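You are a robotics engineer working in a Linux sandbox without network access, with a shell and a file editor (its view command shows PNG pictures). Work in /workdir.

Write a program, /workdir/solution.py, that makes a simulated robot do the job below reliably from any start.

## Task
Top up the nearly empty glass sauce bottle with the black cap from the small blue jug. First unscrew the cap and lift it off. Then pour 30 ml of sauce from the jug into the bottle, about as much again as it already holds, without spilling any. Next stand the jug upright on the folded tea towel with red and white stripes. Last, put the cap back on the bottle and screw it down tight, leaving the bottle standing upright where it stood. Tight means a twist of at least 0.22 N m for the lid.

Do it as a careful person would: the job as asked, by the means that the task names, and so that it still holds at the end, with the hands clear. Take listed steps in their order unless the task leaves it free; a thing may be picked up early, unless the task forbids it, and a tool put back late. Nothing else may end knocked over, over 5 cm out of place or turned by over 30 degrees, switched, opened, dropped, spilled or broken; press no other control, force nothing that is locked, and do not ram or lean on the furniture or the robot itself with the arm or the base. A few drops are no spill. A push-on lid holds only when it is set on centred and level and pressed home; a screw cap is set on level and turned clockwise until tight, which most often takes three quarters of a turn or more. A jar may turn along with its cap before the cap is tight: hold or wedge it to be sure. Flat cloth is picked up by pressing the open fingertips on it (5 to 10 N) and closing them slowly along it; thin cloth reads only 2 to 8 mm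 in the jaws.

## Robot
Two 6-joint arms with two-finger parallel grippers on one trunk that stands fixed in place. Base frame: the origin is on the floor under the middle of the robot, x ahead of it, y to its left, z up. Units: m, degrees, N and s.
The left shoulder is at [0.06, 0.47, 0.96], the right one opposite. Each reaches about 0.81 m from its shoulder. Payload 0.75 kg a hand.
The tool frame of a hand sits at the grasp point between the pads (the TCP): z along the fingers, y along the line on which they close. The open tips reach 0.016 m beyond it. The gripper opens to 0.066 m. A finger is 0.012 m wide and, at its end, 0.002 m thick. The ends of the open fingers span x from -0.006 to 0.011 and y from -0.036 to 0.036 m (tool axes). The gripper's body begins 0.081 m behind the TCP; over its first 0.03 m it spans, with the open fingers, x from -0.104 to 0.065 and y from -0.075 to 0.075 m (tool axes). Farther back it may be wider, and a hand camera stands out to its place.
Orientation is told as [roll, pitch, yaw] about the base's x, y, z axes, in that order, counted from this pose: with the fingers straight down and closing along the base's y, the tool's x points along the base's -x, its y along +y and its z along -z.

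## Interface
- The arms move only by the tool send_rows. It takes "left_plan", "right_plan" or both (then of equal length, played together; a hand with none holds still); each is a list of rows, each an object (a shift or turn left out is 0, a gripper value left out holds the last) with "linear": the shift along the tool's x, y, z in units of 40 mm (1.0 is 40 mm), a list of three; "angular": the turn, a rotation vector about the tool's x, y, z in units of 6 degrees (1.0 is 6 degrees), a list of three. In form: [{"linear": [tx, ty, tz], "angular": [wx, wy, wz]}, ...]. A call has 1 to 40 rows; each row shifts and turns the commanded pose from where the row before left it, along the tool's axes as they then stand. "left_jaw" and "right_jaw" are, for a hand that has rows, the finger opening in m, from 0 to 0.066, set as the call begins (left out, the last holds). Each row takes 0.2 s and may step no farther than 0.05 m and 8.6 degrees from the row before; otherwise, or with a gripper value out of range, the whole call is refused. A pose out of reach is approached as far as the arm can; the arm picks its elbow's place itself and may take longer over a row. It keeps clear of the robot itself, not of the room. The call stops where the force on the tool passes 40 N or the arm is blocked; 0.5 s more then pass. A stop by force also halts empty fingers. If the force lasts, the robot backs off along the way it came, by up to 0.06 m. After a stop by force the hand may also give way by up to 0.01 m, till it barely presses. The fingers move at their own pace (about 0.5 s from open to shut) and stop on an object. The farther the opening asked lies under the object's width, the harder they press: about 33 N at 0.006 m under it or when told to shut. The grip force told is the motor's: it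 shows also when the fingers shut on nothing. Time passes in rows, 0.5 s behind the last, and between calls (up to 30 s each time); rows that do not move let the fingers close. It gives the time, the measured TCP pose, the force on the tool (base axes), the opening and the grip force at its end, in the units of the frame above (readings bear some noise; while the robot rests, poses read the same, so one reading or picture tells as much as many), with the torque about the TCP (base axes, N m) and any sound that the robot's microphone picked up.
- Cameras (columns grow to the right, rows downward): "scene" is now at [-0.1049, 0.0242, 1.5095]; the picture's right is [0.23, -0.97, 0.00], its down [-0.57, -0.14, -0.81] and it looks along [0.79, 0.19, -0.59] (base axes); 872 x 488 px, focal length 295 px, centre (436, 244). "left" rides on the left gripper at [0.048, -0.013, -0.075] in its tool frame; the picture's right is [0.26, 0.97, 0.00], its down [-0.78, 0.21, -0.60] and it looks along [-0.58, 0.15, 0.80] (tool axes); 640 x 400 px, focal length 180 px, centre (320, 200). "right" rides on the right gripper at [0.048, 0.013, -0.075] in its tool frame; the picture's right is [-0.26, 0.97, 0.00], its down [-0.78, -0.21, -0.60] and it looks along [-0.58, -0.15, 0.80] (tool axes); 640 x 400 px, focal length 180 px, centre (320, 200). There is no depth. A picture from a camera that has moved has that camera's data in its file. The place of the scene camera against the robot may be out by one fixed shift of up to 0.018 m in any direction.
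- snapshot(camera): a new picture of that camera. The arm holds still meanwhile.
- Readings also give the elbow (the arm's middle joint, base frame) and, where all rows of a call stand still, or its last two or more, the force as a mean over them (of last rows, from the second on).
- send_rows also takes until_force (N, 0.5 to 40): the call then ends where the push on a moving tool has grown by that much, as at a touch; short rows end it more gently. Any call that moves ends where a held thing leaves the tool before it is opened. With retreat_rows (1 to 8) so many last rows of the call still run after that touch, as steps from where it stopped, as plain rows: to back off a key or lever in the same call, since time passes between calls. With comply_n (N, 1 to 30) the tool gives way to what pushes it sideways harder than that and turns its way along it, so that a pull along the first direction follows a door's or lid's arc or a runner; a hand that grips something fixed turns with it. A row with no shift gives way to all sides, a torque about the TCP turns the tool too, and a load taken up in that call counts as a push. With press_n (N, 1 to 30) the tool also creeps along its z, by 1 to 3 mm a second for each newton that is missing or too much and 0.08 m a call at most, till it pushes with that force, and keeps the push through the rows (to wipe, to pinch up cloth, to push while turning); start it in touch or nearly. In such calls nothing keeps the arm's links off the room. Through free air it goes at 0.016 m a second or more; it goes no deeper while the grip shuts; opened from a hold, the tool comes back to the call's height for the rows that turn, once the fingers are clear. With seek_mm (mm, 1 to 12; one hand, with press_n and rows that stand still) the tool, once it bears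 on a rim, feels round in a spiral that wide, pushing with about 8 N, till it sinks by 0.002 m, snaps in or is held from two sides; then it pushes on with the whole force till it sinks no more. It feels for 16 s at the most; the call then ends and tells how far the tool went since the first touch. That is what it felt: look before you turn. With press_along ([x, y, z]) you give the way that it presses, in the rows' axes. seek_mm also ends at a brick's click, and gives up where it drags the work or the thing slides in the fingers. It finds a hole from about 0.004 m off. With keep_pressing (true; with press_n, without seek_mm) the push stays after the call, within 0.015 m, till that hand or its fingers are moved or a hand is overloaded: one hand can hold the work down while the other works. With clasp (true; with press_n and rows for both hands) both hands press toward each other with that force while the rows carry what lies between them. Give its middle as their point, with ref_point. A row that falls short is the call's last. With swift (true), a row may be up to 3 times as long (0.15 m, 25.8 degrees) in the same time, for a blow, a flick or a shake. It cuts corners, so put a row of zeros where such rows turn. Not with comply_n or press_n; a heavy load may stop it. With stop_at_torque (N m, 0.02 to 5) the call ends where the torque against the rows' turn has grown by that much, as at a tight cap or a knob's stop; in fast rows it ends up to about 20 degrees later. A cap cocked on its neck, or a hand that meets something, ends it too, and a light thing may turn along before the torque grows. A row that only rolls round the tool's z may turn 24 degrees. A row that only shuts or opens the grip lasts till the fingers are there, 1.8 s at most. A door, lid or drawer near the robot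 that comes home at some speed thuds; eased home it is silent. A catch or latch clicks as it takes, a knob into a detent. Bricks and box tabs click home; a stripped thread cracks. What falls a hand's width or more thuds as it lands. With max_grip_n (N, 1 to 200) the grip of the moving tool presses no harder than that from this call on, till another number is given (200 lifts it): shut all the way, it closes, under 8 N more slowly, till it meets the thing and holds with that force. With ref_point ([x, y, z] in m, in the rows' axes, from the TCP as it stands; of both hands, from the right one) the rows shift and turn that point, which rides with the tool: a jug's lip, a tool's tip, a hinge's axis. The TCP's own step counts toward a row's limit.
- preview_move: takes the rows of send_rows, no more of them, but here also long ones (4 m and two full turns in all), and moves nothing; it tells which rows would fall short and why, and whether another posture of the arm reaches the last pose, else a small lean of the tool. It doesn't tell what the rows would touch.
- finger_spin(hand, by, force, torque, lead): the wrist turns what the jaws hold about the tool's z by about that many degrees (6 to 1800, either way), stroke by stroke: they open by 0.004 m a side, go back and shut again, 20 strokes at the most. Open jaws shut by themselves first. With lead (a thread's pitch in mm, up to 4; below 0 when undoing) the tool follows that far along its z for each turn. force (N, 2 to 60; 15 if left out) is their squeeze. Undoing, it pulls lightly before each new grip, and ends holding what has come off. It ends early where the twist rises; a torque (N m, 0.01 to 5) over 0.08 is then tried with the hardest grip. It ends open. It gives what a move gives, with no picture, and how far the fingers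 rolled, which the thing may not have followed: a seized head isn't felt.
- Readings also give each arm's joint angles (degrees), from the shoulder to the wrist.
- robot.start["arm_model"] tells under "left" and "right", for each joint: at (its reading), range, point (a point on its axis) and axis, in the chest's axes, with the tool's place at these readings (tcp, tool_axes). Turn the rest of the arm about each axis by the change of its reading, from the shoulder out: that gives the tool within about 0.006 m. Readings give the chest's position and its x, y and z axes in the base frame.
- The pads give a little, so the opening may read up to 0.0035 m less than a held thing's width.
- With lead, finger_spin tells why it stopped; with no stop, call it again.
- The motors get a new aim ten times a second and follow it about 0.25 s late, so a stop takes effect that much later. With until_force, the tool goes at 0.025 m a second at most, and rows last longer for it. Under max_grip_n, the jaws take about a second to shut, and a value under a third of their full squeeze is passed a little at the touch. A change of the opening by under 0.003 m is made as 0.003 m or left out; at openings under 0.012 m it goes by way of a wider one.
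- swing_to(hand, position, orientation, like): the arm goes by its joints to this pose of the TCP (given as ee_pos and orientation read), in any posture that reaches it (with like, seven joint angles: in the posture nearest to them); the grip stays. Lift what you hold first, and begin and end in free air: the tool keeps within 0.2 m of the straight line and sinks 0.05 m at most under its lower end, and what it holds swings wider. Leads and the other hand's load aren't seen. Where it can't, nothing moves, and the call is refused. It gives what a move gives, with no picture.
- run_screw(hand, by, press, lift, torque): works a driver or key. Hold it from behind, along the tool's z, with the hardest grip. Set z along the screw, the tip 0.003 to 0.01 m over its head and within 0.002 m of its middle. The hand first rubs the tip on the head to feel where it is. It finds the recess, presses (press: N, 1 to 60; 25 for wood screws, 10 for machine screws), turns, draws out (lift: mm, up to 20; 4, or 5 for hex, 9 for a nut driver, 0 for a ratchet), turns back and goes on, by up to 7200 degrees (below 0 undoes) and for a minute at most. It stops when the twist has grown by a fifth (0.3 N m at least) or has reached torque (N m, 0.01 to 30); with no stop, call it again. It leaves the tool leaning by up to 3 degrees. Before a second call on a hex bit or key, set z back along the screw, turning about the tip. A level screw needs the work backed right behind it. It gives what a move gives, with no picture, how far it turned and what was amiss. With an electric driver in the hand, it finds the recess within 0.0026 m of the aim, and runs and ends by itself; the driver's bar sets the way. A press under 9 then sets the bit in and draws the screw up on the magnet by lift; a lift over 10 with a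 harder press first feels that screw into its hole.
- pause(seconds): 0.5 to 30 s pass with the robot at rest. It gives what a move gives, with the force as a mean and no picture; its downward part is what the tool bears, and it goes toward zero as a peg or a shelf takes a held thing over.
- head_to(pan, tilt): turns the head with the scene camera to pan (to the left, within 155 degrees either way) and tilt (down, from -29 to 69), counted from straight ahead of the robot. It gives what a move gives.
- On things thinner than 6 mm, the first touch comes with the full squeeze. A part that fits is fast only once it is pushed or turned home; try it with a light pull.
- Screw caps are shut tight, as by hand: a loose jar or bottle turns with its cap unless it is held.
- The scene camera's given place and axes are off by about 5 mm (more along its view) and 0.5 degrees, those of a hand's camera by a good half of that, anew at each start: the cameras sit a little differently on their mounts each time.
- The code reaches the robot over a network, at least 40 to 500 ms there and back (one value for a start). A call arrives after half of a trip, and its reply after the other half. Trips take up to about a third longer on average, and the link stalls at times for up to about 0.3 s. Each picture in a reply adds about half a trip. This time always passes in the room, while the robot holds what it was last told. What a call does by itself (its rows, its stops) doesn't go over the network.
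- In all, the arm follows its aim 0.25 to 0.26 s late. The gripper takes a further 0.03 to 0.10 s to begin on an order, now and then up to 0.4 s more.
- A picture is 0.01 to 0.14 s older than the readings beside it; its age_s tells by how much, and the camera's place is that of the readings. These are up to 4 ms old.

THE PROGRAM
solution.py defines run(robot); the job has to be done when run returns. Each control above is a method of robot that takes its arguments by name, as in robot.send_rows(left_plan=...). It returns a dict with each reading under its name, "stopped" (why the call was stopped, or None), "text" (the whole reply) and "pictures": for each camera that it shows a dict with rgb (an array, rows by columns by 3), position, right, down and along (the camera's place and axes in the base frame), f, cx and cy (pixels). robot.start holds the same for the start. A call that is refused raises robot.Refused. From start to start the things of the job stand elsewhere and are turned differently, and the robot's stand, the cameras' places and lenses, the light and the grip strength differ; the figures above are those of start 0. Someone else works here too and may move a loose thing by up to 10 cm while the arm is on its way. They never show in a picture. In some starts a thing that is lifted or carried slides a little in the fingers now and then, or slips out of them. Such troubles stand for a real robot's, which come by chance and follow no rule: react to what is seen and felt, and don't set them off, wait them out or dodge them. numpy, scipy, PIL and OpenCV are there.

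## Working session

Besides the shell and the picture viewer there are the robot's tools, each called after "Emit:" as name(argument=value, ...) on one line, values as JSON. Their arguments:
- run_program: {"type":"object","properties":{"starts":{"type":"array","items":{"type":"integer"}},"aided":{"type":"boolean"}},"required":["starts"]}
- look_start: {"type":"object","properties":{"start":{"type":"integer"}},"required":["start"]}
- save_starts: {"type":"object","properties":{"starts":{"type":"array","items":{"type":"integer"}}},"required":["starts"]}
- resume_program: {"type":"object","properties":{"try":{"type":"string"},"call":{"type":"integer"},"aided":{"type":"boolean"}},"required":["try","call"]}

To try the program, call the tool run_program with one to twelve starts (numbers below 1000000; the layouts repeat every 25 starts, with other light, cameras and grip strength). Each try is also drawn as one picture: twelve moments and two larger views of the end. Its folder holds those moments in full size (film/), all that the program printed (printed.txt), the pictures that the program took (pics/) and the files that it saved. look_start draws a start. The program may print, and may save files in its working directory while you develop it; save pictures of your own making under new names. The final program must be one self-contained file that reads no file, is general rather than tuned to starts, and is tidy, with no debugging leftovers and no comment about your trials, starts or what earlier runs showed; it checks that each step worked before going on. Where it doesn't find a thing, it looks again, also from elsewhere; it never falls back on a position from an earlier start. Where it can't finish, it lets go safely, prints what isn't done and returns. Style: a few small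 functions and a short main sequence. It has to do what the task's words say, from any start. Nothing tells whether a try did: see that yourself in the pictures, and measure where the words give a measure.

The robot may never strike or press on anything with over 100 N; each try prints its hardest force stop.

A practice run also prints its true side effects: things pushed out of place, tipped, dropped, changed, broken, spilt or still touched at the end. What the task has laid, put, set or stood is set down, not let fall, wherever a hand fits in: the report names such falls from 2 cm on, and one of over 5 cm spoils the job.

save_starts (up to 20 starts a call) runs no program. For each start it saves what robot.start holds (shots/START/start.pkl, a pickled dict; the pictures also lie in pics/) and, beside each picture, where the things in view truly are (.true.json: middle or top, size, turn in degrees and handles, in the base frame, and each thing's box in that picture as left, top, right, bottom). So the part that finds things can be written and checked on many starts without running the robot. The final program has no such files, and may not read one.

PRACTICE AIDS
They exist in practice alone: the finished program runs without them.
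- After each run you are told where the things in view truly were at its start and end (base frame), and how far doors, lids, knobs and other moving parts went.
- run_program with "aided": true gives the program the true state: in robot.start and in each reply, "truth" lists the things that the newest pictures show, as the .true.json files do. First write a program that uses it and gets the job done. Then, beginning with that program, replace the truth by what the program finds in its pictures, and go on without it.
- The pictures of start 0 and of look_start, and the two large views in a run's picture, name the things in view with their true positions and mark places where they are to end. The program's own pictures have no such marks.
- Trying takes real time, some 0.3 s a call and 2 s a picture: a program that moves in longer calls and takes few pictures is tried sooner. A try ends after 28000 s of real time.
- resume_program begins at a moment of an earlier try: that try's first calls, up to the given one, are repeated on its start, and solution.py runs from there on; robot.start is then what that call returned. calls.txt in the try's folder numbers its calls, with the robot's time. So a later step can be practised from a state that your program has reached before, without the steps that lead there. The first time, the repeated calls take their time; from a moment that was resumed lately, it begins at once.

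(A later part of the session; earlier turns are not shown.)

```bash
cd /workdir; ls; ls src dev; wc -l src/*.py dev/*.py; cat mk.sh mock.sh; cat src/a_geom.py
```

```text
__pycache__
dev
mk.sh
mock.sh
pics
runs
shots
solution.py
src
src_old1
src_old2
start0
dev:
S.py
arm0.py
bund.py
cache.py
cfg.py
cons.py
crop.py
dbg.py
e1.py
e2.py
e3.py
e4.py
e5.py
e6.py
e7.py
e8.py
f1.py
f2.py
f3.py
f4.py
f5.py
f6.py
f7.py
feas.py
fing.py
fing2.py
fitfr.py
fitjug.py
g1.py
g2.py
g3.py
g4.py
gmap.py
layouts.py
lib0.py
log.py
loop.py
many.py
many2.py
mix.py
mock.py
mont.py
obs.py
old.py
plot.py
pmap.py
pz.py
q1.py
rect.py
refit.py
res.py
sh.py
sub.py
t1.py
t2.py
t3.py
t4.py
t5.py
tmap.py
tplan.py
tplan2.py
tplan3.py
tscene.py
var.py
vis0.py
vr.py
vz.py
w1.py
w2.py
x1.py
x2.py
x3.py
x4.py
x5.py
x6.py
x7.py
x8.py
x9.py
zoom.py

src:
a_geom.py
b_vis.py
c_fit.py
d_scene.py
e_hand.py
f_plan.py
g_job.py
   176 src/a_geom.py
   123 src/b_vis.py
   185 src/c_fit.py
    92 src/d_scene.py
   178 src/e_hand.py
   295 src/f_plan.py
   487 src/g_job.py
    23 dev/S.py
    50 dev/arm0.py
    50 dev/bund.py
     4 dev/cache.py
     1 dev/cfg.py
    18 dev/cons.py
     9 dev/crop.py
    11 dev/dbg.py
    22 dev/e1.py
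    20 dev/e2.py
    21 dev/e3.py
    26 dev/e4.py
    28 dev/e5.py
    29 dev/e6.py
    14 dev/e7.py
    14 dev/e8.py
    44 dev/f1.py
    48 dev/f2.py
    22 dev/f3.py
    27 dev/f4.py
    60 dev/f5.py
    22 dev/f6.py
    31 dev/f7.py
    30 dev/feas.py
    13 dev/fing.py
   107 dev/fing2.py
    18 dev/fitfr.py
    69 dev/fitjug.py
     4 dev/g1.py
    29 dev/g2.py
    13 dev/g3.py
    21 dev/g4.py
    15 dev/gmap.py
    30 dev/layouts.py
    93 dev/lib0.py
    74 dev/log.py
    29 dev/loop.py
    17 dev/many.py
    15 dev/many2.py
     9 dev/mix.py
   127 dev/mock.py
    12 dev/mont.py
    22 dev/obs.py
    10 dev/old.py
    18 dev/plot.py
    14 dev/pmap.py
    13 dev/pz.py
    17 dev/q1.py
     7 dev/rect.py
     6 dev/refit.py
     4 dev/res.py
     8 dev/sh.py
     4 dev/sub.py
    30 dev/t1.py
    17 dev/t2.py
    18 dev/t3.py
     9 dev/t4.py
     4 dev/t5.py
     8 dev/tmap.py
    18 dev/tplan.py
    14 dev/tplan2.py
    11 dev/tplan3.py
     9 dev/tscene.py
    24 dev/var.py
    80 dev/vis0.py
     7 dev/vr.py
    23 dev/vz.py
    24 dev/w1.py
     9 dev/w2.py
     8 dev/x1.py
     8 dev/x2.py
    12 dev/x3.py
     9 dev/x4.py
    16 dev/x5.py
     7 dev/x6.py
     7 dev/x7.py
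    14 dev/x8.py
    15 dev/x9.py
    13 dev/zoom.py
  3392 total
#!/bin/bash
cd /workdir; cat src/a_geom.py > solution.py; for f in b_vis c_fit d_scene e_hand f_plan g_job; do printf '\n\n' >> solution.py; python3 -c "print(open('src/$f.py').read().strip())" >> solution.py; done
for f in "$@"; do cat dev/$f.py >> solution.py; done; python3 -m py_compile solution.py
export OMP_NUM_THREADS=1 OPENBLAS_NUM_THREADS=1; cd /workdir; R=${1:-"range(25)"}; (python3 dev/mock.py "list($R)[::2]" > /tmp/m0 2>&1 & python3 dev/mock.py "list($R)[1::2]" > /tmp/m1 2>&1; wait); cat /tmp/m0 /tmp/m1 | grep -v '^ *$' | sed -E 's/calls [0-9]+ clock [0-9]+//; s/(trickle|fetch_[a-z_]*)\///g'
"""Top up the sauce bottle from the blue jug.

The arms' readings are centimetres off, so every grasp and the pour are steered by fitting models
of the things to pictures from the hands. Poses are 4 x 4 matrices, in metres and degrees.
"""
from collections import namedtuple
from contextlib import suppress
from functools import cached_property
from itertools import cycle, islice, product
from types import SimpleNamespace

import cv2
import numpy as np
from numpy.linalg import inv, norm
from scipy.ndimage import distance_transform_edt, gaussian_filter1d
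from scipy.spatial.distance import cdist
from scipy.spatial.transform import Rotation


class Trouble(Exception):
    """A step could not be done."""


# ---------------------------------------------------------------- geometry (arrays give stacks of poses)

def vector(*parts):
    return np.stack(np.broadcast_arrays(*parts), -1)


def split(vectors):
    return np.moveaxis(vectors, -1, 0)


def at(place):
    pose = np.zeros(np.shape(place)[:-1] + (4, 4)) + np.eye(4)
    pose[..., :3, 3] = place
    return pose


def shift(x=0.0, y=0.0, z=0.0):
    return at(vector(x, y, z))


def turn(x=0.0, y=0.0, z=0.0):
    """The pose that turns by a rotation vector."""
    twist = vector(x, y, z)
    pose = at(0 * twist)
    pose[..., :3, :3] = Rotation.from_rotvec(twist.reshape(-1, 3), degrees=True).as_matrix().reshape(*twist.shape, 3)
    return pose


def spin(pose):
    """The rotation vector of a pose."""
    return Rotation.from_matrix(pose[..., :3, :3].reshape(-1, 3, 3)).as_rotvec(degrees=True).reshape(*pose.shape[:-2], 3)


def origin(pose):
    return pose[..., :3, 3]


def put(pose, place):
    """The same orientation at another place."""
    return at(place - origin(pose)) @ pose


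def apply(pose, points):
    return points @ pose[..., :3, :3].swapaxes(-1, -2) + (origin(pose)[..., None, :] if np.ndim(points) > 1 else origin(pose))


def nudge(pose, way, twist, pivot):
    """Turn about the pivot, and shift."""
    return at(pivot + way) @ turn(*split(twist)) @ at(-pivot) @ pose


def bearing(way):
    return np.degrees(np.arctan2(way[..., 1], way[..., 0]))


def wrap(angle):
    return (angle + 180) % 360 - 180


def lean(pose):
    return np.degrees(np.arccos(np.clip(pose[..., 2, 2], -1, 1)))


def upright(pose):
    """The same axis and foot, without the turn about that axis."""
    sideways = np.cross([0, 0, 1], pose[:3, 2])
    return put(turn(*sideways / (norm(sideways) + 1e-9) * lean(pose)), origin(pose))


def pointing(heading, dip, roll=0.0):
    """Fingers toward a heading, dipped below the level; without roll the camera is underneath."""
    return turn(z=heading) @ turn(y=dip + 90) @ turn(z=roll)


def easing(count):
    """Shares of a way that starts and stops softly."""
    return (1 - np.cos(np.linspace(0, np.pi, count + 1)[1:])) / 2


def blend(start, end, shares):
    """Poses on the straight way from one to the other."""
    way, twist = origin(end - start), spin(end @ inv(start))
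    return nudge(start, np.multiply.outer(shares, way), np.multiply.outer(shares, twist), origin(start))


def glide(start, end, step=0.03, angle=6.0):
    length = max(norm(origin(end - start)) / step, norm(spin(end @ inv(start))) / angle, 0.5)
    return blend(start, end, easing(int(np.ceil(1.5 * length))))


# ---------------------------------------------------------------- arm kinematics

LEFT, RIGHT, SHOULDER, ELBOW = 1, -1, 1, 2
UPPER_ARM, FOREARM, WRIST, CRANK = 0.3059, 0.3, 0.1997, 11.25
LOWEST = np.array([-170, -100, 28, -168, 10, -168])
HIGHEST = np.array([170, 66, 170, 168, 122, 168])


def root(side):
    return np.array([0.06, 0.47 * side, 0.96])


def reach(side, tool):
    """The way from the shoulder to the wrist."""
    return apply(tool, np.array([0, 0, -WRIST])) - root(side)


def forward(side, joints):
    """The tool's pose for joint angles."""
    a, b, c, d, e, f = split(joints)
    return (at(root(side)) @ turn(z=-side * a) @ turn(y=b + CRANK) @ shift(z=UPPER_ARM)
            @ turn(y=c - CRANK) @ shift(z=FOREARM) @ turn(z=-side * d) @ turn(y=e)
            @ turn(z=-side * f) @ shift(z=WRIST))


def corner(a, b, c):
    """The angle of a triangle between its first two sides."""
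    return np.degrees(np.arccos(np.clip((a * a + b * b - c * c) / (2 * a * b), -1, 1)))


def inverse(side, tool):
    """The joint angles for a pose of the tool, with the wrist bent the way it is at rest."""
    way = reach(side, tool)
    span = norm(way, axis=-1)
    bend = 180 - corner(UPPER_ARM, FOREARM, span)
    lift = np.degrees(np.arccos(way[..., 2] / span)) - corner(UPPER_ARM, span, FOREARM)
    rest = turn(y=-lift - bend) @ turn(z=-bearing(way)) @ tool
    return vector(-side * bearing(way), lift - CRANK, bend + CRANK,
                  -side * bearing(rest[..., :2, 2]), lean(rest), -side * bearing(rest[..., 2, :2] * [-1, 1]))


def leeway(path, elbow=0):
    """The fewest degrees by which a run of joint angles stays within the joints' ranges, the elbow bent."""
    path = np.unwrap(path, axis=0, period=360)
    return np.minimum(path - np.maximum(LOWEST, [-360, -360, elbow, -360, -360, -360]), HIGHEST - path).min((0, -1))


def inward(side, tool, way):
    """The pose drawn level toward the shoulder."""
    heading = np.radians(bearing(reach(side, tool)))
    return shift(-way * np.cos(heading), -way * np.sin(heading)) @ tool


def raised(side, tool, rise):
    """The pose that is reached by lifting with the shoulder alone."""
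    x, y, z = split(reach(side, tool))
    return shift(z=rise) @ inward(side, tool, np.hypot(x, y) - np.sqrt(np.maximum(x * x + y * y + z * z - (z + rise) ** 2, 0.01)))


def folded(side, tool, elbow):
    """The pose drawn toward the shoulder till the elbow is bent so far."""
    nearer = inward(side, tool, np.arange(0, 0.2, 0.005))
    return nearer[np.argmax(inverse(side, nearer)[:, ELBOW] > elbow)]
```

```bash
cd /workdir; cat src/b_vis.py src/c_fit.py
```

```text
# ---------------------------------------------------------------- shapes, in millimetres

AROUND = np.arange(-180, 180, 7.5)


def circle(z, radius, angles=AROUND):
    angles = np.radians(angles)
    return np.stack([radius * np.cos(angles), radius * np.sin(angles), z + 0 * angles], 1) / 1000


def loft(sections):
    """Convex pieces that join each section to the next."""
    return [np.vstack(pair) for pair in zip(sections, sections[1:])]


def box(x, y, z):
    return np.array(list(product(x, y, z))) / 1000


def handle_line(shares):
    """Points and directions along the jug's handle, from its upper root to its lower."""
    t = np.asarray(shares)[:, None]
    a, b, c, d = np.array([[-26, 0, 81.4], [-74.8, 0, 105.6], [-93.2, 0, 43.6], [-34, 0, 25]]) / 1000
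    along = (1 - t) ** 2 * (b - a) + 2 * t * (1 - t) * (c - b) + t * t * (d - c)
    return ((1 - t) ** 3 * a + 3 * t * (1 - t) ** 2 * b + 3 * t * t * (1 - t) * c + t ** 3 * d,
            along / norm(along, axis=1)[:, None])


def jug_shape():
    """The jug stands on the origin with its spout toward x."""
    spout = np.exp(-(AROUND / 18.4) ** 2)
    body = [circle(z + bulge * spout / 10, radius + bulge * spout) for z, radius, bulge in (
        (0, 26.4, 0), (16, 32.5, 0), (36.6, 37.3, 0), (59.4, 33.4, 0), (77.3, 28.8, 0),
        (91.5, 29.8, 6.7), (100, 30.4, 8.2))]
    oval = circle(0, 1, AROUND[::4])
    handle = [point + 3.8 * oval[:, :1] * np.cross(along, [0, 1, 0]) + 6.8 * oval * [0, 1, 0]
              for point, along in zip(*handle_line(np.linspace(0, 1, 15)))]
    return loft(body), loft(handle)


def finger_shape(opening):
    """Convex pieces of both fingers in the tool frame."""
    pieces = loft([box((-2, 8), (-0.6, 1.5), [16]), box((-6, 11), (1, 8), [0]),
                   box((-17.5, 17.5), (4.5, 22), [-32])])
    pieces.append(box((-26, 27), (5, 28), (-33, -72)))
    return [(piece + [0, opening / 2, 0]) * [1, side, 1] for piece in pieces for side in (1, -1)]


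JUG_BODY, JUG_HANDLE = jug_shape()
FINGER_EDGES = np.array([
    [8, 32.4, 15.5, -1, 32.6, 13], [-1.5, 32.7, 11.1, -24.2, 38.9, -51.5],
    [8.2, 34.1, 16.7, 18, 54.1, -30.6], [2.6, 34.5, -2.4, -15.7, 39.5, -53.5],
    [2.3, 34.3, -0.8, 9.7, 38, -38.4], [-15, 39.5, -56.3, 6.6, 39.8, -56.3],
    [-18.1, 40.3, -56.9, -17.6, 40.1, -63.4], [19.2, 41, -55.4, 19.2, 40.9, -65.5],
    [10.2, 34, 7, 17.6, 38.4, -32.5], [24.3, 46.3, -43.1, 25.5, 56, -43.8]]) / 1000


# ---------------------------------------------------------------- pictures

def ramp(value, low, high):
    return np.clip((value - low) / (high - low), 0, 1)


def sample(image, pixels):
    pixels = (pixels - 0.5).astype(np.float32)
    return cv2.remap(image, pixels[..., 0], pixels[..., 1], cv2.INTER_LINEAR)


class View:
    """A picture and the camera that took it."""

    def __init__(self, picture):
        self.rgb = np.asarray(picture['rgb'], np.float32)
        self.focal, self.centre = picture['f'], np.array([picture['cx'], picture['cy']])
        self.pose = np.eye(4)
        self.pose[:3] = np.array([picture[key] for key in ('right', 'down', 'along', 'position')]).T
        self.clear = np.pad(np.ones(np.subtract(self.rgb.shape[:2], 6), np.float32), 3)

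    def project(self, points):
        seen = (points - origin(self.pose)) @ self.pose[:3, :3]
        return self.centre + self.focal * seen[..., :2] / np.maximum(seen[..., 2:], 0.005)

    def ray(self, pixel):
        way = self.pose[:3, :3] @ np.r_[(pixel - self.centre) / self.focal, 1]
        return way / norm(way)

    def silhouette(self, pieces, pose, zoom=1):
        mask = np.zeros(np.multiply(self.rgb.shape[:2], zoom), np.uint8)
        for piece in pieces:
            corners = (self.project(apply(pose, piece)) * zoom - 0.5) * 16
            cv2.fillConvexPoly(mask, cv2.convexHull(corners.round().astype(np.int32)), 1, shift=4)
        return mask

    def hide(self, pieces, pose):
        """Leave out what lies behind these pieces."""
        self.clear *= 1 - cv2.dilate(self.silhouette(pieces, pose), np.ones((5, 5)))

    @cached_property
    def tone(self):
        return np.sqrt(self.rgb + 4)

    @cached_property
    def colours(self):
        red, green, blue = cv2.split(cv2.GaussianBlur(self.rgb, (0, 0), 0.7))
        warmth = (red - blue) / (red + blue + 12)
        plain = ramp(np.abs(warmth - 0.1), 0.32, 0.2) * ramp(np.abs(red - green) / (red + green + 20), 0.18, 0.1)
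        standout = np.log((green + 8) / np.exp(cv2.GaussianBlur(np.log(green + 8), (0, 0), 3)))
        return {'blue': ramp((blue - (red + green) / 2) / (blue + 20), 0.1, 0.25),
                'amber': ramp(warmth, 0.25, 0.5),
                'black': plain * ramp(green, 130, 60),
                'dark': ramp(standout, 0.1, -0.2),
                'pale': ramp(standout, -0.1, 0.2) * (0.5 + plain / 2)}

    @cached_property
    def slopes(self):
        """For eight directions, how clearly an edge lies across each."""
        smooth = cv2.GaussianBlur(self.tone, (0, 0), 1.0)
        dx, dy = cv2.Sobel(smooth, -1, 1, 0) / 8, cv2.Sobel(smooth, -1, 0, 1) / 8
        xx, xy, yy = (cv2.GaussianBlur(part.sum(2), (0, 0), 1.2) for part in (dx * dx, dx * dy, dy * dy))
        return [((xx - yy) * np.cos(a) + 2 * xy * np.sin(a)) / (xx + yy + 0.08) * self.clear
                for a in np.arange(8, dtype=np.float32) * np.float32(np.pi / 4)]


# ---------------------------------------------------------------- fitting shapes to pictures

Part = namedtuple('Part', 'pieces colour weight hides', defaults=[False])


def bottle_shape(level=24, up=(0, 0, 1), capped=True):
    """The bottle's parts, the foremost first; it stands on the origin with its label toward x."""
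    band = lambda angles, *rims: loft(np.stack([circle(z, radius, angles) for z, radius in rims], 1))
    ring = band(np.arange(-180, 181, 20), (150.5, 14.5), (150.5, 12), (152.1, 14.5), (152.1, 12))
    arc, surface = np.linspace(-76.5, 76.5, 9), circle(level, 22)
    surface[:, 2] -= surface[:, :2] @ up[:2] / up[2]
    glass = ((0.9, 24), (84, 24), (109.7, 19.5), (133.8, 11.9), (168, 12))
    return [Part([circle(171, 14.4)], None, 0.7, True)] * capped + [
        Part(ring + CAP * capped, 'black', 1, True),
        Part(band(arc, (37.5, 24.1), (90.6, 24.1)), 'pale', 0.8, True),
        Part(band(arc, (31.8, 24.1), (37.5, 24.1)) + band(arc, (90.6, 23.7), (103.4, 21.4)), 'dark', 0.7, True),
        Part(loft([circle(4.1, 22), surface]), 'amber', 0.8),
        Part(loft([circle(*rim) for rim in glass]), None, 0.3)]


CAP = loft([circle(155.8, 14.6), circle(171, 14.5)])
JUG = [Part(JUG_BODY + JUG_HANDLE, 'blue', 1), Part([JUG_BODY[-1][len(AROUND):]], None, 0.4), Part(JUG_HANDLE[2:-2], None, 0.3)]
BOTTLE = bottle_shape()


def middle_of(shape, pose):
    return apply(pose, np.mean([part.pieces[len(part.pieces) // 2].mean(0) for part in shape], 0) * [0, 0, 1])


def outlines(view, shape, pose, gap):
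    """For each part, the points that lie on its visible outline and the outward directions there."""
    cover = view.silhouette([], pose, 2)
    for part in shape:
        points, normals = [], []
        for piece in part.pieces:
            pixels = view.project(apply(pose, piece))
            hull = cv2.convexHull(pixels.astype(np.float32), returnPoints=False)[:, 0]
            following = np.r_[hull[1:], hull[0]]
            sides = pixels[following] - pixels[hull]
            lengths = norm(sides, axis=1) + 1e-9
            ends = np.cumsum(lengths)
            at = np.arange(min(gap, ends[-1]) / 2, min(ends[-1], 2000), gap)
            k = np.searchsorted(ends, at)
            back = ((ends[k] - at) / lengths[k])[:, None]
            points.append(piece[hull[k]] * back + piece[following[k]] * (1 - back))
            normals.append(sides[k, ::-1] * [1, -1] / lengths[k, None])
        points, normals = apply(pose, np.vstack(points)), np.vstack(normals)
        pixels, own = 2 * view.project(points)[None], view.silhouette(part.pieces, pose, 2)
        keep = (sample(own, pixels + 1.6 * normals) + sample(cover, pixels - 2 * normals))[0] == 0
        if part.hides:
            cover |= own
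        yield part, points[keep], normals[keep]


def octant(normals):
    return np.round(bearing(normals) / 22.5).astype(int) % 8


def sweep(view, shape, guesses, width):
    """Slide each guess over the picture; give them at their best places, the best first."""
    names, half = list(view.colours), width // 2
    layers = view.slopes + [view.colours[name] * view.clear for name in names]
    layers = np.array([cv2.resize(layer, None, fx=0.5, fy=0.5, interpolation=cv2.INTER_AREA) for layer in layers])
    layers = np.pad(layers, [(0, 0), (half, half), (half, half)])
    windows = np.lib.stride_tricks.sliding_window_view(layers, (2 * half + 1,) * 2, (1, 2))
    found = []
    for pose in guesses:
        score = np.zeros(windows.shape[-2:])
        for part, points, normals in outlines(view, shape, pose, 3):
            pixels = view.project(points)
            terms = [(octant(normals), 0, 1.0)]
            if part.colour:
                terms += [(8 + names.index(part.colour), -2, 0.6), (8 + names.index(part.colour), 2.5, -0.3)]
            for layer, out, weight in terms:
                x, y = np.clip((pixels + out * normals) // 2, 0, np.subtract(windows.shape[2:0:-1], 1)).astype(int).T
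                score += weight * part.weight * windows[layer, y, x].sum(0) / (len(points) + 10)
        slide = 2 * (np.array(np.unravel_index(score.argmax(), score.shape))[::-1] - half)
        middle, eye = middle_of(shape, pose), origin(view.pose)
        place = eye + view.ray(view.project(middle) + slide) * norm(middle - eye)
        found.append((score.max(), at(place - middle) @ pose))
    return [pose for _, pose in sorted(found, key=lambda entry: -entry[0])]


def nearest_edges(view, pixels, normals, width, colour=None):
    """How far along each normal an edge lies, and how clear it is."""
    steps = np.arange(-width - 2, width + 2.1, 0.5)
    line = pixels[:, None] + steps[:, None] * normals[:, None]
    tone = sum(sample(view.tone, line + side * normals[:, None, ::-1] * [1, -1]) for side in (-1, 0, 1)) / 3
    slope = norm(tone[:, 5:-3] + tone[:, 6:-2] - tone[:, 3:-5] - tone[:, 2:-6], axis=2)
    peak = (slope >= np.roll(slope, 1, 1)) & (slope >= np.roll(slope, -1, 1))
    clarity = slope / (slope + 2) * peak * sample(view.clear, line[:, 4:-4])
    if colour:
        inside = sample(view.colours[colour], line)
        clarity *= 0.1 + 0.4 * inside[:, :-8] + 0.5 * np.clip(inside[:, :-8] - inside[:, 8:], 0, 1)
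    best = 1 + (clarity * np.exp(-0.5 * (steps[4:-4] / width) ** 2))[:, 1:-1].argmax(1)
    rows = np.arange(len(best))
    before, top, after = (slope[rows, best + k] for k in (-1, 0, 1))
    fine = np.clip((before - after) / np.minimum(2 * (before - 2 * top + after), -1e-6), -0.5, 0.5)
    return steps[4 + best] + fine / 2, clarity[rows, best]


def settle(rates, gaps, weights, drift, spread, width):
    """The step of a pose that best closes the gaps to the edges."""
    step, hold = np.zeros(6), 10 / np.square(spread)
    for _ in range(6):
        trust = weights / (1 + (4 * (gaps - rates @ step) / width) ** 2) / width ** 2 * 2
        step = np.linalg.solve(rates.T @ (trust[:, None] * rates) + np.diag(hold),
                               rates.T @ (trust * gaps) - hold * drift)
    return step


def edge_rates(view, points, normals, pivot):
    """How fast points cross their edges for each way of nudging them."""
    pixels = view.project(points)
    ways = [1e-4 * axis for axis in np.eye(3)] + [np.cross(axis, points - pivot) * np.radians(1e-4) for axis in np.eye(3)]
    return np.stack([((view.project(points + way) - pixels) * normals).sum(1) * 1e4 for way in ways], 1)


def fit(views, shape, pose, prior, spread, widths=(4, 3, 2, 2)):
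    """Pull a shape onto the pictures' edges; also gives how much of its outlines was met, 0.15 by chance."""
    for width in widths:
        pivot = middle_of(shape, pose)
        seen = [(edge_rates(view, points, normals, pivot), *nearest_edges(view, view.project(points), normals, width, part.colour),
                 part.weight, sample(view.clear, view.project(points)[None]).sum())
                for view in views for part, points, normals in outlines(view, shape, pose, 1.5) if len(points)]
        if not seen:
            return pose, 0.0
        rates, gaps, clarities, weights, _ = zip(*seen)
        drift = np.r_[pivot - middle_of(shape, prior), spin(pose @ inv(prior))]
        step = settle(np.vstack(rates), np.hstack(gaps), np.hstack([*map(np.multiply, clarities, weights)]), drift, spread, width)
        pose = nudge(pose, step[:3], step[3:], pivot)
    met = [(clarity @ np.exp(-(gap - rate @ step) ** 2) + 2.4) / (shown + 20) for rate, gap, clarity, _, shown in seen]
    return pose, np.exp(np.average(np.log(np.add(met, 0.03)), weights=weights))


def best(fits):
    return max(fits, key=lambda found: found[1])


def locate(view, shape, prior, loose, tilt, twist):
    """Find a shape that lies within about so many metres and degrees of the prior."""
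    spread, rng, found = [loose] * 3 + [tilt, tilt, max(tilt, twist)], np.random.default_rng(0), [(prior, 0)]
    for scale in (1, 0.4, 0.25)[:2 + (loose > 0.015)]:
        guesses, count = [], int(12 + scale * min(4000 * loose + 10 * tilt + twist, 280))
        for (a, b, c, d), (pose, _) in zip(rng.uniform(-scale, scale, (count, 4)), cycle(found[:3])):
            middle = middle_of(shape, pose)
            sight = middle - origin(view.pose)
            guesses.append(nudge(pose @ turn(z=twist * a), sight / norm(sight) * loose * b, vector(c, d, 0) * tilt, middle))
        guesses = sweep(view, shape, guesses, int(np.clip(1.3 * scale * loose * view.focal / norm(sight), 6, 90)))
        found += [fit([view], shape, guess, prior, spread) for guess in guesses[:3 + count // 25]]
        found.sort(key=lambda entry: -entry[1])
    return found[0]


def find_eye(view, tool, opening):
    """Where a hand's camera truly sits, from where its own fingers appear."""
    counts = np.maximum(5, norm(FINGER_EDGES[:, 3:] - FINGER_EDGES[:, :3], axis=1) / 0.0025).astype(int)
    ends = np.repeat(FINGER_EDGES + np.tile([0, (opening - 0.066) / 2, 0], 2), counts, 0)
    shares = np.hstack([(np.arange(count) + 0.5) / count for count in counts])[:, None]
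    points, ahead = (np.vstack([line, line * [1, -1, 1]]) for line in (
        ends[:, :3] + (shares + extra) * (ends[:, 3:] - ends[:, :3]) for extra in (0, 0.01)))
    along = view.project(apply(tool, ahead)) - view.project(apply(tool, points))
    normals = along[:, ::-1] * [1, -1] / norm(along, axis=1)[:, None]
    offsets = np.array(list(product(np.arange(-0.01, 0.0101, 0.001), repeat=3)))
    layers = octant(normals)
    score = sum(sample(view.slopes[k], view.project(apply(tool, points[layers == k]) + offsets[:, None])).sum(1) for k in set(layers))
    moved, eye = at(offsets[score.argmax()]), origin(view.pose)
    for width in (5, 3, 2, 2):
        seen = apply(moved @ tool, points)
        gaps, clarity = nearest_edges(view, view.project(seen), normals, width)
        drift = np.r_[apply(moved, eye) - eye, spin(moved)]
        step = settle(edge_rates(view, seen, normals, eye), gaps, clarity, drift, [0.02] * 3 + [1.0] * 3, width)
        moved = nudge(moved, step[:3], step[3:], eye)
    return inv(moved) @ view.pose


def gauge(view, bottle, about):
    """How many millimetres over the bottle's foot the sauce ends on the near wall, beside the label."""
    levels = np.arange(about - 7, about + 12, 0.2)
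    arc = wrap(bearing(apply(inv(bottle), origin(view.pose))) + np.linspace(-55, 55, 45))
    arc = arc[np.abs(arc) > 84]
    if len(arc) < 6:
        raise Trouble('the label hides the sauce')
    red, green, _ = split(sample(view.tone, view.project(apply(bottle, np.array([circle(level, 22, arc) for level in levels])))))
    return levels[gaussian_filter1d((red - green).mean(1), 6, order=1).argmin()]
```

```bash
cd /workdir; cat src/d_scene.py src/e_hand.py
```

```text
# ---------------------------------------------------------------- the counter

COUNTER, CELL = 0.915, 0.005
GRID = np.stack(np.mgrid[0.2:0.9:CELL, -0.6:0.7:CELL, COUNTER:1], -1)[:, :, 0]


def search(view, shape, near=None, step=0.09):
    """Where a shape stands on the counter, anywhere or near a place, and how well it fits there."""
    def finest(poses):
        return best(fit([view], shape, pose, pose, [0.06, 0.06, 3e-4, 0.15, 0.15, 90], (4, 3, 3, 2, 2)) for pose in poses)

    places = product(np.arange(0.3, 0.8, step), np.arange(-0.4, 0.5, step), [COUNTER]) if near is None else [near]
    guesses = [at(place) @ turn(z=yaw) for place, yaw in product(places, range(0, 360, 45 if near is None else 15))]
    picks = []
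    for pose in sweep(view, shape, guesses, int(step * view.focal)):
        sight = middle_of(shape, pose) - origin(view.pose)
        pose = at(sight * (guesses[0] - pose)[2, 3] / sight[2]) @ pose
        if sum(norm(origin(pose - other)) < 0.04 for other in picks) < 2:
            picks.append(pose)
    return finest(finest(picks[:24])[0] @ turn(z=np.arange(0, 360, 15)))


def disc(radius):
    return cv2.getStructuringElement(cv2.MORPH_ELLIPSE, (2 * int(radius) + 1,) * 2)


def patches(mask):
    """For each pixel of a mask, the area of the patch that it belongs to."""
    _, labels, stats, _ = cv2.connectedComponentsWithStats(mask.astype(np.uint8), connectivity=4)
    return stats[labels, cv2.CC_STAT_AREA] * mask


def largest_patch(mask):
    areas = patches(mask)
    return areas >= max(areas.max(), 1)


def hull(mask):
    filled = np.zeros(mask.shape, np.uint8)
    if mask.any():
        cv2.fillConvexPoly(filled, cv2.convexHull(np.argwhere(mask.T).astype(np.int32)), 1)
    return filled > 0


def find_towel(view):
    """The cells that the striped towel covers."""
    red, green, blue = cv2.split(sample(view.rgb, view.project(GRID + [0, 0, 0.008])))
    stripes = ((red > 2 * green) & (green - blue < 0.2 * (red - green)) & (red > 50)).astype(np.uint8)
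    cloth = cv2.morphologyEx(cv2.morphologyEx(stripes, cv2.MORPH_CLOSE, disc(3)), cv2.MORPH_OPEN, disc(4))
    return cv2.dilate(hull(largest_patch(cloth)).astype(np.uint8), disc(1)) > 0


def bare_pixels(view):
    """Where the picture is smooth and colourless, as the counter is."""
    smooth = cv2.medianBlur(view.rgb, 5)
    rough = cv2.morphologyEx(np.sqrt(smooth + 4), cv2.MORPH_GRADIENT, disc(1)).max(2) > 1.5
    red, green, blue = cv2.split(smooth)
    coloured = (red > 1.25 * green + 8) | (blue > 1.35 * red + 12) | (np.ptp(smooth, axis=2) > 0.33 * smooth.max(2) + 12)
    busy = cv2.morphologyEx((rough | coloured).astype(np.uint8), cv2.MORPH_CLOSE, disc(2))
    return (patches(busy == 0) > (0.11 * view.focal) ** 2).astype(np.uint8)


class Survey:
    """The room on and over the counter: a thing can only stand as tall as hides no bare counter."""

    def __init__(self, view, gone=(), posts=()):
        """Things given as (shape, pose) count as gone; posts are known things as (place, radius, height)."""
        self.towel, bare = find_towel(view), bare_pixels(view)
        if self.towel.any():
            bare |= cv2.dilate(view.silhouette([GRID[self.towel]], shift(z=0.008)), disc(5))
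        for shape, pose in gone:
            bare |= cv2.dilate(view.silhouette([piece for part in shape for piece in part.pieces], pose), disc(5))
        hidden = np.logical_and.accumulate([sample(bare, view.project(GRID + [0, 0, z])) == 0 for z in np.arange(0, 0.25, 0.01)])
        floor = largest_patch(~hidden[0])
        hidden &= np.logical_or.accumulate(np.logical_or.accumulate(distance_transform_edt(hull(floor)) > 5, 0), 1)
        hidden[:2] |= self.towel
        for place, radius, height in posts:
            covered = norm((GRID - place)[..., :2], axis=2) < radius
            hidden[:round(height / 0.01) + 1] |= covered
            floor &= ~covered
        self.air = distance_transform_edt(~hidden, (0.01, CELL, CELL))
        self.ground, self.cloth = (distance_transform_edt(area, CELL) for area in (floor & ~self.towel, self.towel))

    def gap(self, points):
        """How near each cloud of points comes to anything that stands on the counter."""
        levels = np.maximum((points[..., 2] - COUNTER) / 0.01, 0)
        layers = np.minimum(levels.astype(int), len(self.air) - 1)
        return np.hypot(self.air[(layers, *cells(points))], 0.01 * (levels - layers)).min(-1)


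def cells(points):
    return tuple(split(np.clip((points - GRID[0, 0])[..., :2] / CELL + 0.5, 0, np.subtract(GRID.shape[:2], 1)).astype(int)))
# ---------------------------------------------------------------- hands

PLAY = np.array([0.16, 0.9, 0.4, 0.08, 0.15, 0.1])
SAG = np.array([0, 0.95, 0.4, 0, 0.2, 0])
OPEN, ALOFT, BENT = 0.066, 1.16, 68


def rows_between(start, end):
    way, twist = origin(end - start), spin(inv(start) @ end)
    count = int(max(norm(way) / 0.048, norm(twist) / 8.4)) + 1
    return [{'linear': (way / count @ (start @ turn(*twist * k / count))[:3, :3] / 0.04).tolist(),
             'angular': (twist / count / 6).tolist()} for k in range(count)]


class Hand:
    """An arm with sticky joints: its aim leads by their play while it moves, and rests in the middle of it."""

    def __init__(self, robot, name, readings):
        self.robot, self.name, self.readings = robot, name, readings
        self.side = LEFT if name == 'left' else RIGHT
        self.home, self.aim, self.bias = self.pose, self.pose, -SAG
        self.eye = inv(self.pose) @ find_eye(View(robot.start['pictures'][name]), self.pose, self.opening)
        self.gape, self.held, self.cover = OPEN, None, []

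    @property
    def pose(self):
        roll, pitch, yaw = self.readings[self.name + '_orientation']
        return at(self.readings[self.name + '_ee_pos']) @ turn(z=yaw) @ turn(y=pitch) @ turn(x=roll) @ turn(y=180)

    @property
    def joints(self):
        return inverse(self.side, self.pose)

    @property
    def opening(self):
        return self.readings[self.name + '_grip_width']

    @property
    def load(self):
        """The pose of what the hand holds."""
        if self.held is None:
            raise Trouble(f'the {self.name} hand holds nothing')
        return self.pose @ self.held

    def send(self, rows, jaw=None, **options):
        """Play rows; gives why they were stopped, if they were."""
        if jaw is not None:
            options[self.name + '_jaw'], self.gape = jaw, jaw or self.gape
        for first in range(0, len(rows), 40):
            self.readings.update(self.robot.send_rows(**{self.name + '_plan': rows[first:first + 40]}, **options))
            stopped = self.readings['stopped']
            if stopped:
                self.aim = self.pose
                if 'left the tool' in stopped:
                    self.held = None
                return stopped

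    def follow(self, path, jaw=None, rest=True):
        """Go along a run of joint angles, from its first."""
        aims, way, last = [self.aim], np.zeros(6), path[0]
        for joints in path[1:]:
            moving = np.abs(joints - last) > 0.04
            way, last = np.where(moving, np.sign(joints - last), way), np.where(moving, joints, last)
            aims.append(forward(self.side, joints + self.bias + PLAY * way))
        if rest:
            aims += [aims[-1]] * 3 + [forward(self.side, path[-1] + self.bias)]
        self.aim = aims[-1]
        stopped = self.send([row for pair in zip(aims, aims[1:]) for row in rows_between(*pair)], jaw)
        if stopped:
            raise Trouble(f'the {self.name} hand was stopped: {stopped}')

    def relax(self):
        """Stop pushing on whatever the hand touches."""
        self.follow([self.joints])

    def trace(self, poses, step, angle):
        """The joint angles on straight ways from here through the poses."""
        ways = [glide(start, end, step, angle) for start, end in zip([self.pose, *poses], poses)]
        path = inverse(self.side, np.concatenate([[self.pose], *ways]))
        if leeway(path) < min(-8, leeway(path[:1]) - 1):
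            raise Trouble(f'the {self.name} arm cannot go that way')
        return path

    def move(self, pose, within=0.004, step=0.03, angle=6.0):
        """Go straight to a pose, and correct what the friction leaves."""
        path = self.trace([pose], step, angle)
        self.follow(path)
        for _ in range(3):
            if norm(origin(pose - self.pose)) < within:
                break
            self.bias = np.clip(self.bias + path[-1] - self.joints, -SAG - 1.5, -SAG + 1.5)
            self.follow([self.joints, path[-1]])

    def swing(self, pose, jaw=None):
        """Go to a pose, or as near as the joints allow, by turning them evenly."""
        turns = np.clip(inverse(self.side, folded(self.side, pose, 42)), LOWEST - 4, HIGHEST + 4) - self.joints
        self.bias = -SAG
        self.follow(self.joints + np.outer([0, *easing(int(np.abs(turns).max() / 4) + 3)], turns), jaw)

    def travel(self, pose, jaw=None):
        """Go to a pose by way of the free air over the counter."""
        for stop in (self.pose, pose):
            if stop[2, 3] < ALOFT - 0.02:
                self.swing(raised(self.side, stop, ALOFT - stop[2, 3]))
        self.swing(pose, jaw)

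    def arc(self, joint, turns):
        """The joint angles as the shoulder or the elbow turns alone while the tool keeps its orientation."""
        swung = forward(self.side, self.joints + np.outer([0, *turns], np.arange(6) == joint))
        return inverse(self.side, at(reach(self.side, swung) - reach(self.side, self.pose)) @ self.pose)

    def bend(self, joint, pose, pace=2.5):
        """Turn the shoulder or the elbow to the angle that it has in a pose."""
        angle = inverse(self.side, pose)[joint] - self.joints[joint]
        self.follow(self.arc(joint, angle * easing(int(1.5 * abs(angle) / pace) + 2)))

    def lift(self, rise, pace=2.5):
        if abs(rise) > 0.01:
            self.bend(SHOULDER, raised(self.side, self.pose, rise), pace)

    def stair(self, pose):
        """Stretch or fold the arm one joint at a time, as their friction together would read as a push."""
        turns = inverse(self.side, pose) - self.joints
        if abs(turns[ELBOW]) > 3:
            for joint in (SHOULDER, ELBOW) if turns[ELBOW] > 0 else (ELBOW, SHOULDER):
                self.bend(joint, pose)

    def haul(self, pose, step=0.03, angle=6.0):
        """Carry a load through the open to a pose of the tool."""
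        self.stair(folded(self.side, self.pose, BENT))
        self.move(folded(self.side, pose, BENT), 0.01, step, angle)
        self.stair(pose)

    def holding(self, pose, heading):
        """The tool's pose that has the held thing in a pose, but turned so that the fingers point toward a heading."""
        grip = inv(self.held)
        return pose @ turn(z=heading - bearing(grip[:3, 2])) @ grip

    def roll(self, to, step=10, **options):
        """Turn the last joint to an angle; gives whether a stop ended that."""
        angle = self.side * (self.joints[5] - to)
        count = int(abs(angle) / step) + 1
        self.aim = self.aim @ turn(z=angle)
        return bool(self.send([{'angular': [0, 0, angle / count / 6]}] * count, **options))

    def grip(self, opening):
        self.send([{}] * 4, opening)
        return self.opening

    def let_go(self, back=0.07):
        self.grip(self.gape)
        self.held, self.cover = None, []
        self.move(self.pose @ shift(z=-back), 0.012, 0.015)

    def look(self):
        view = View(self.robot.snapshot(camera=self.name)['pictures'][self.name])
        view.pose = self.pose @ self.eye
        view.hide(finger_shape(self.opening) + self.cover, self.pose)
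        view.clear[362:] = 0
        return view

    def find(self, shape, guess, loose, tilt, twist=15, least=0.22, view=None):
        """Where a shape lies by this hand's camera, within about so many metres and degrees of a guess."""
        view = view or self.look()
        pose, quality = locate(view, shape, guess, loose, tilt, twist)
        if quality < least + 0.03:
            pose, quality = best([(pose, quality + 0.01), locate(view, shape, guess, max(loose, 0.025), 10, 30)])
        if quality < least:
            raise Trouble(f'the {self.name} hand does not see its thing where it should be')
        return pose

    def check(self, shape, twist=10):
        """See how the thing sits in the fingers now; a large change has to be plain to be believed."""
        view = self.look()
        pose, quality = locate(view, shape, self.load, 0.008, 9, twist)
        pose, quality = best([(pose, quality - 0.04), fit([view], shape, self.load, self.load, [0.002] * 3 + [2] * 3)])
        if quality > 0.23:
            self.held = inv(self.pose) @ pose
```

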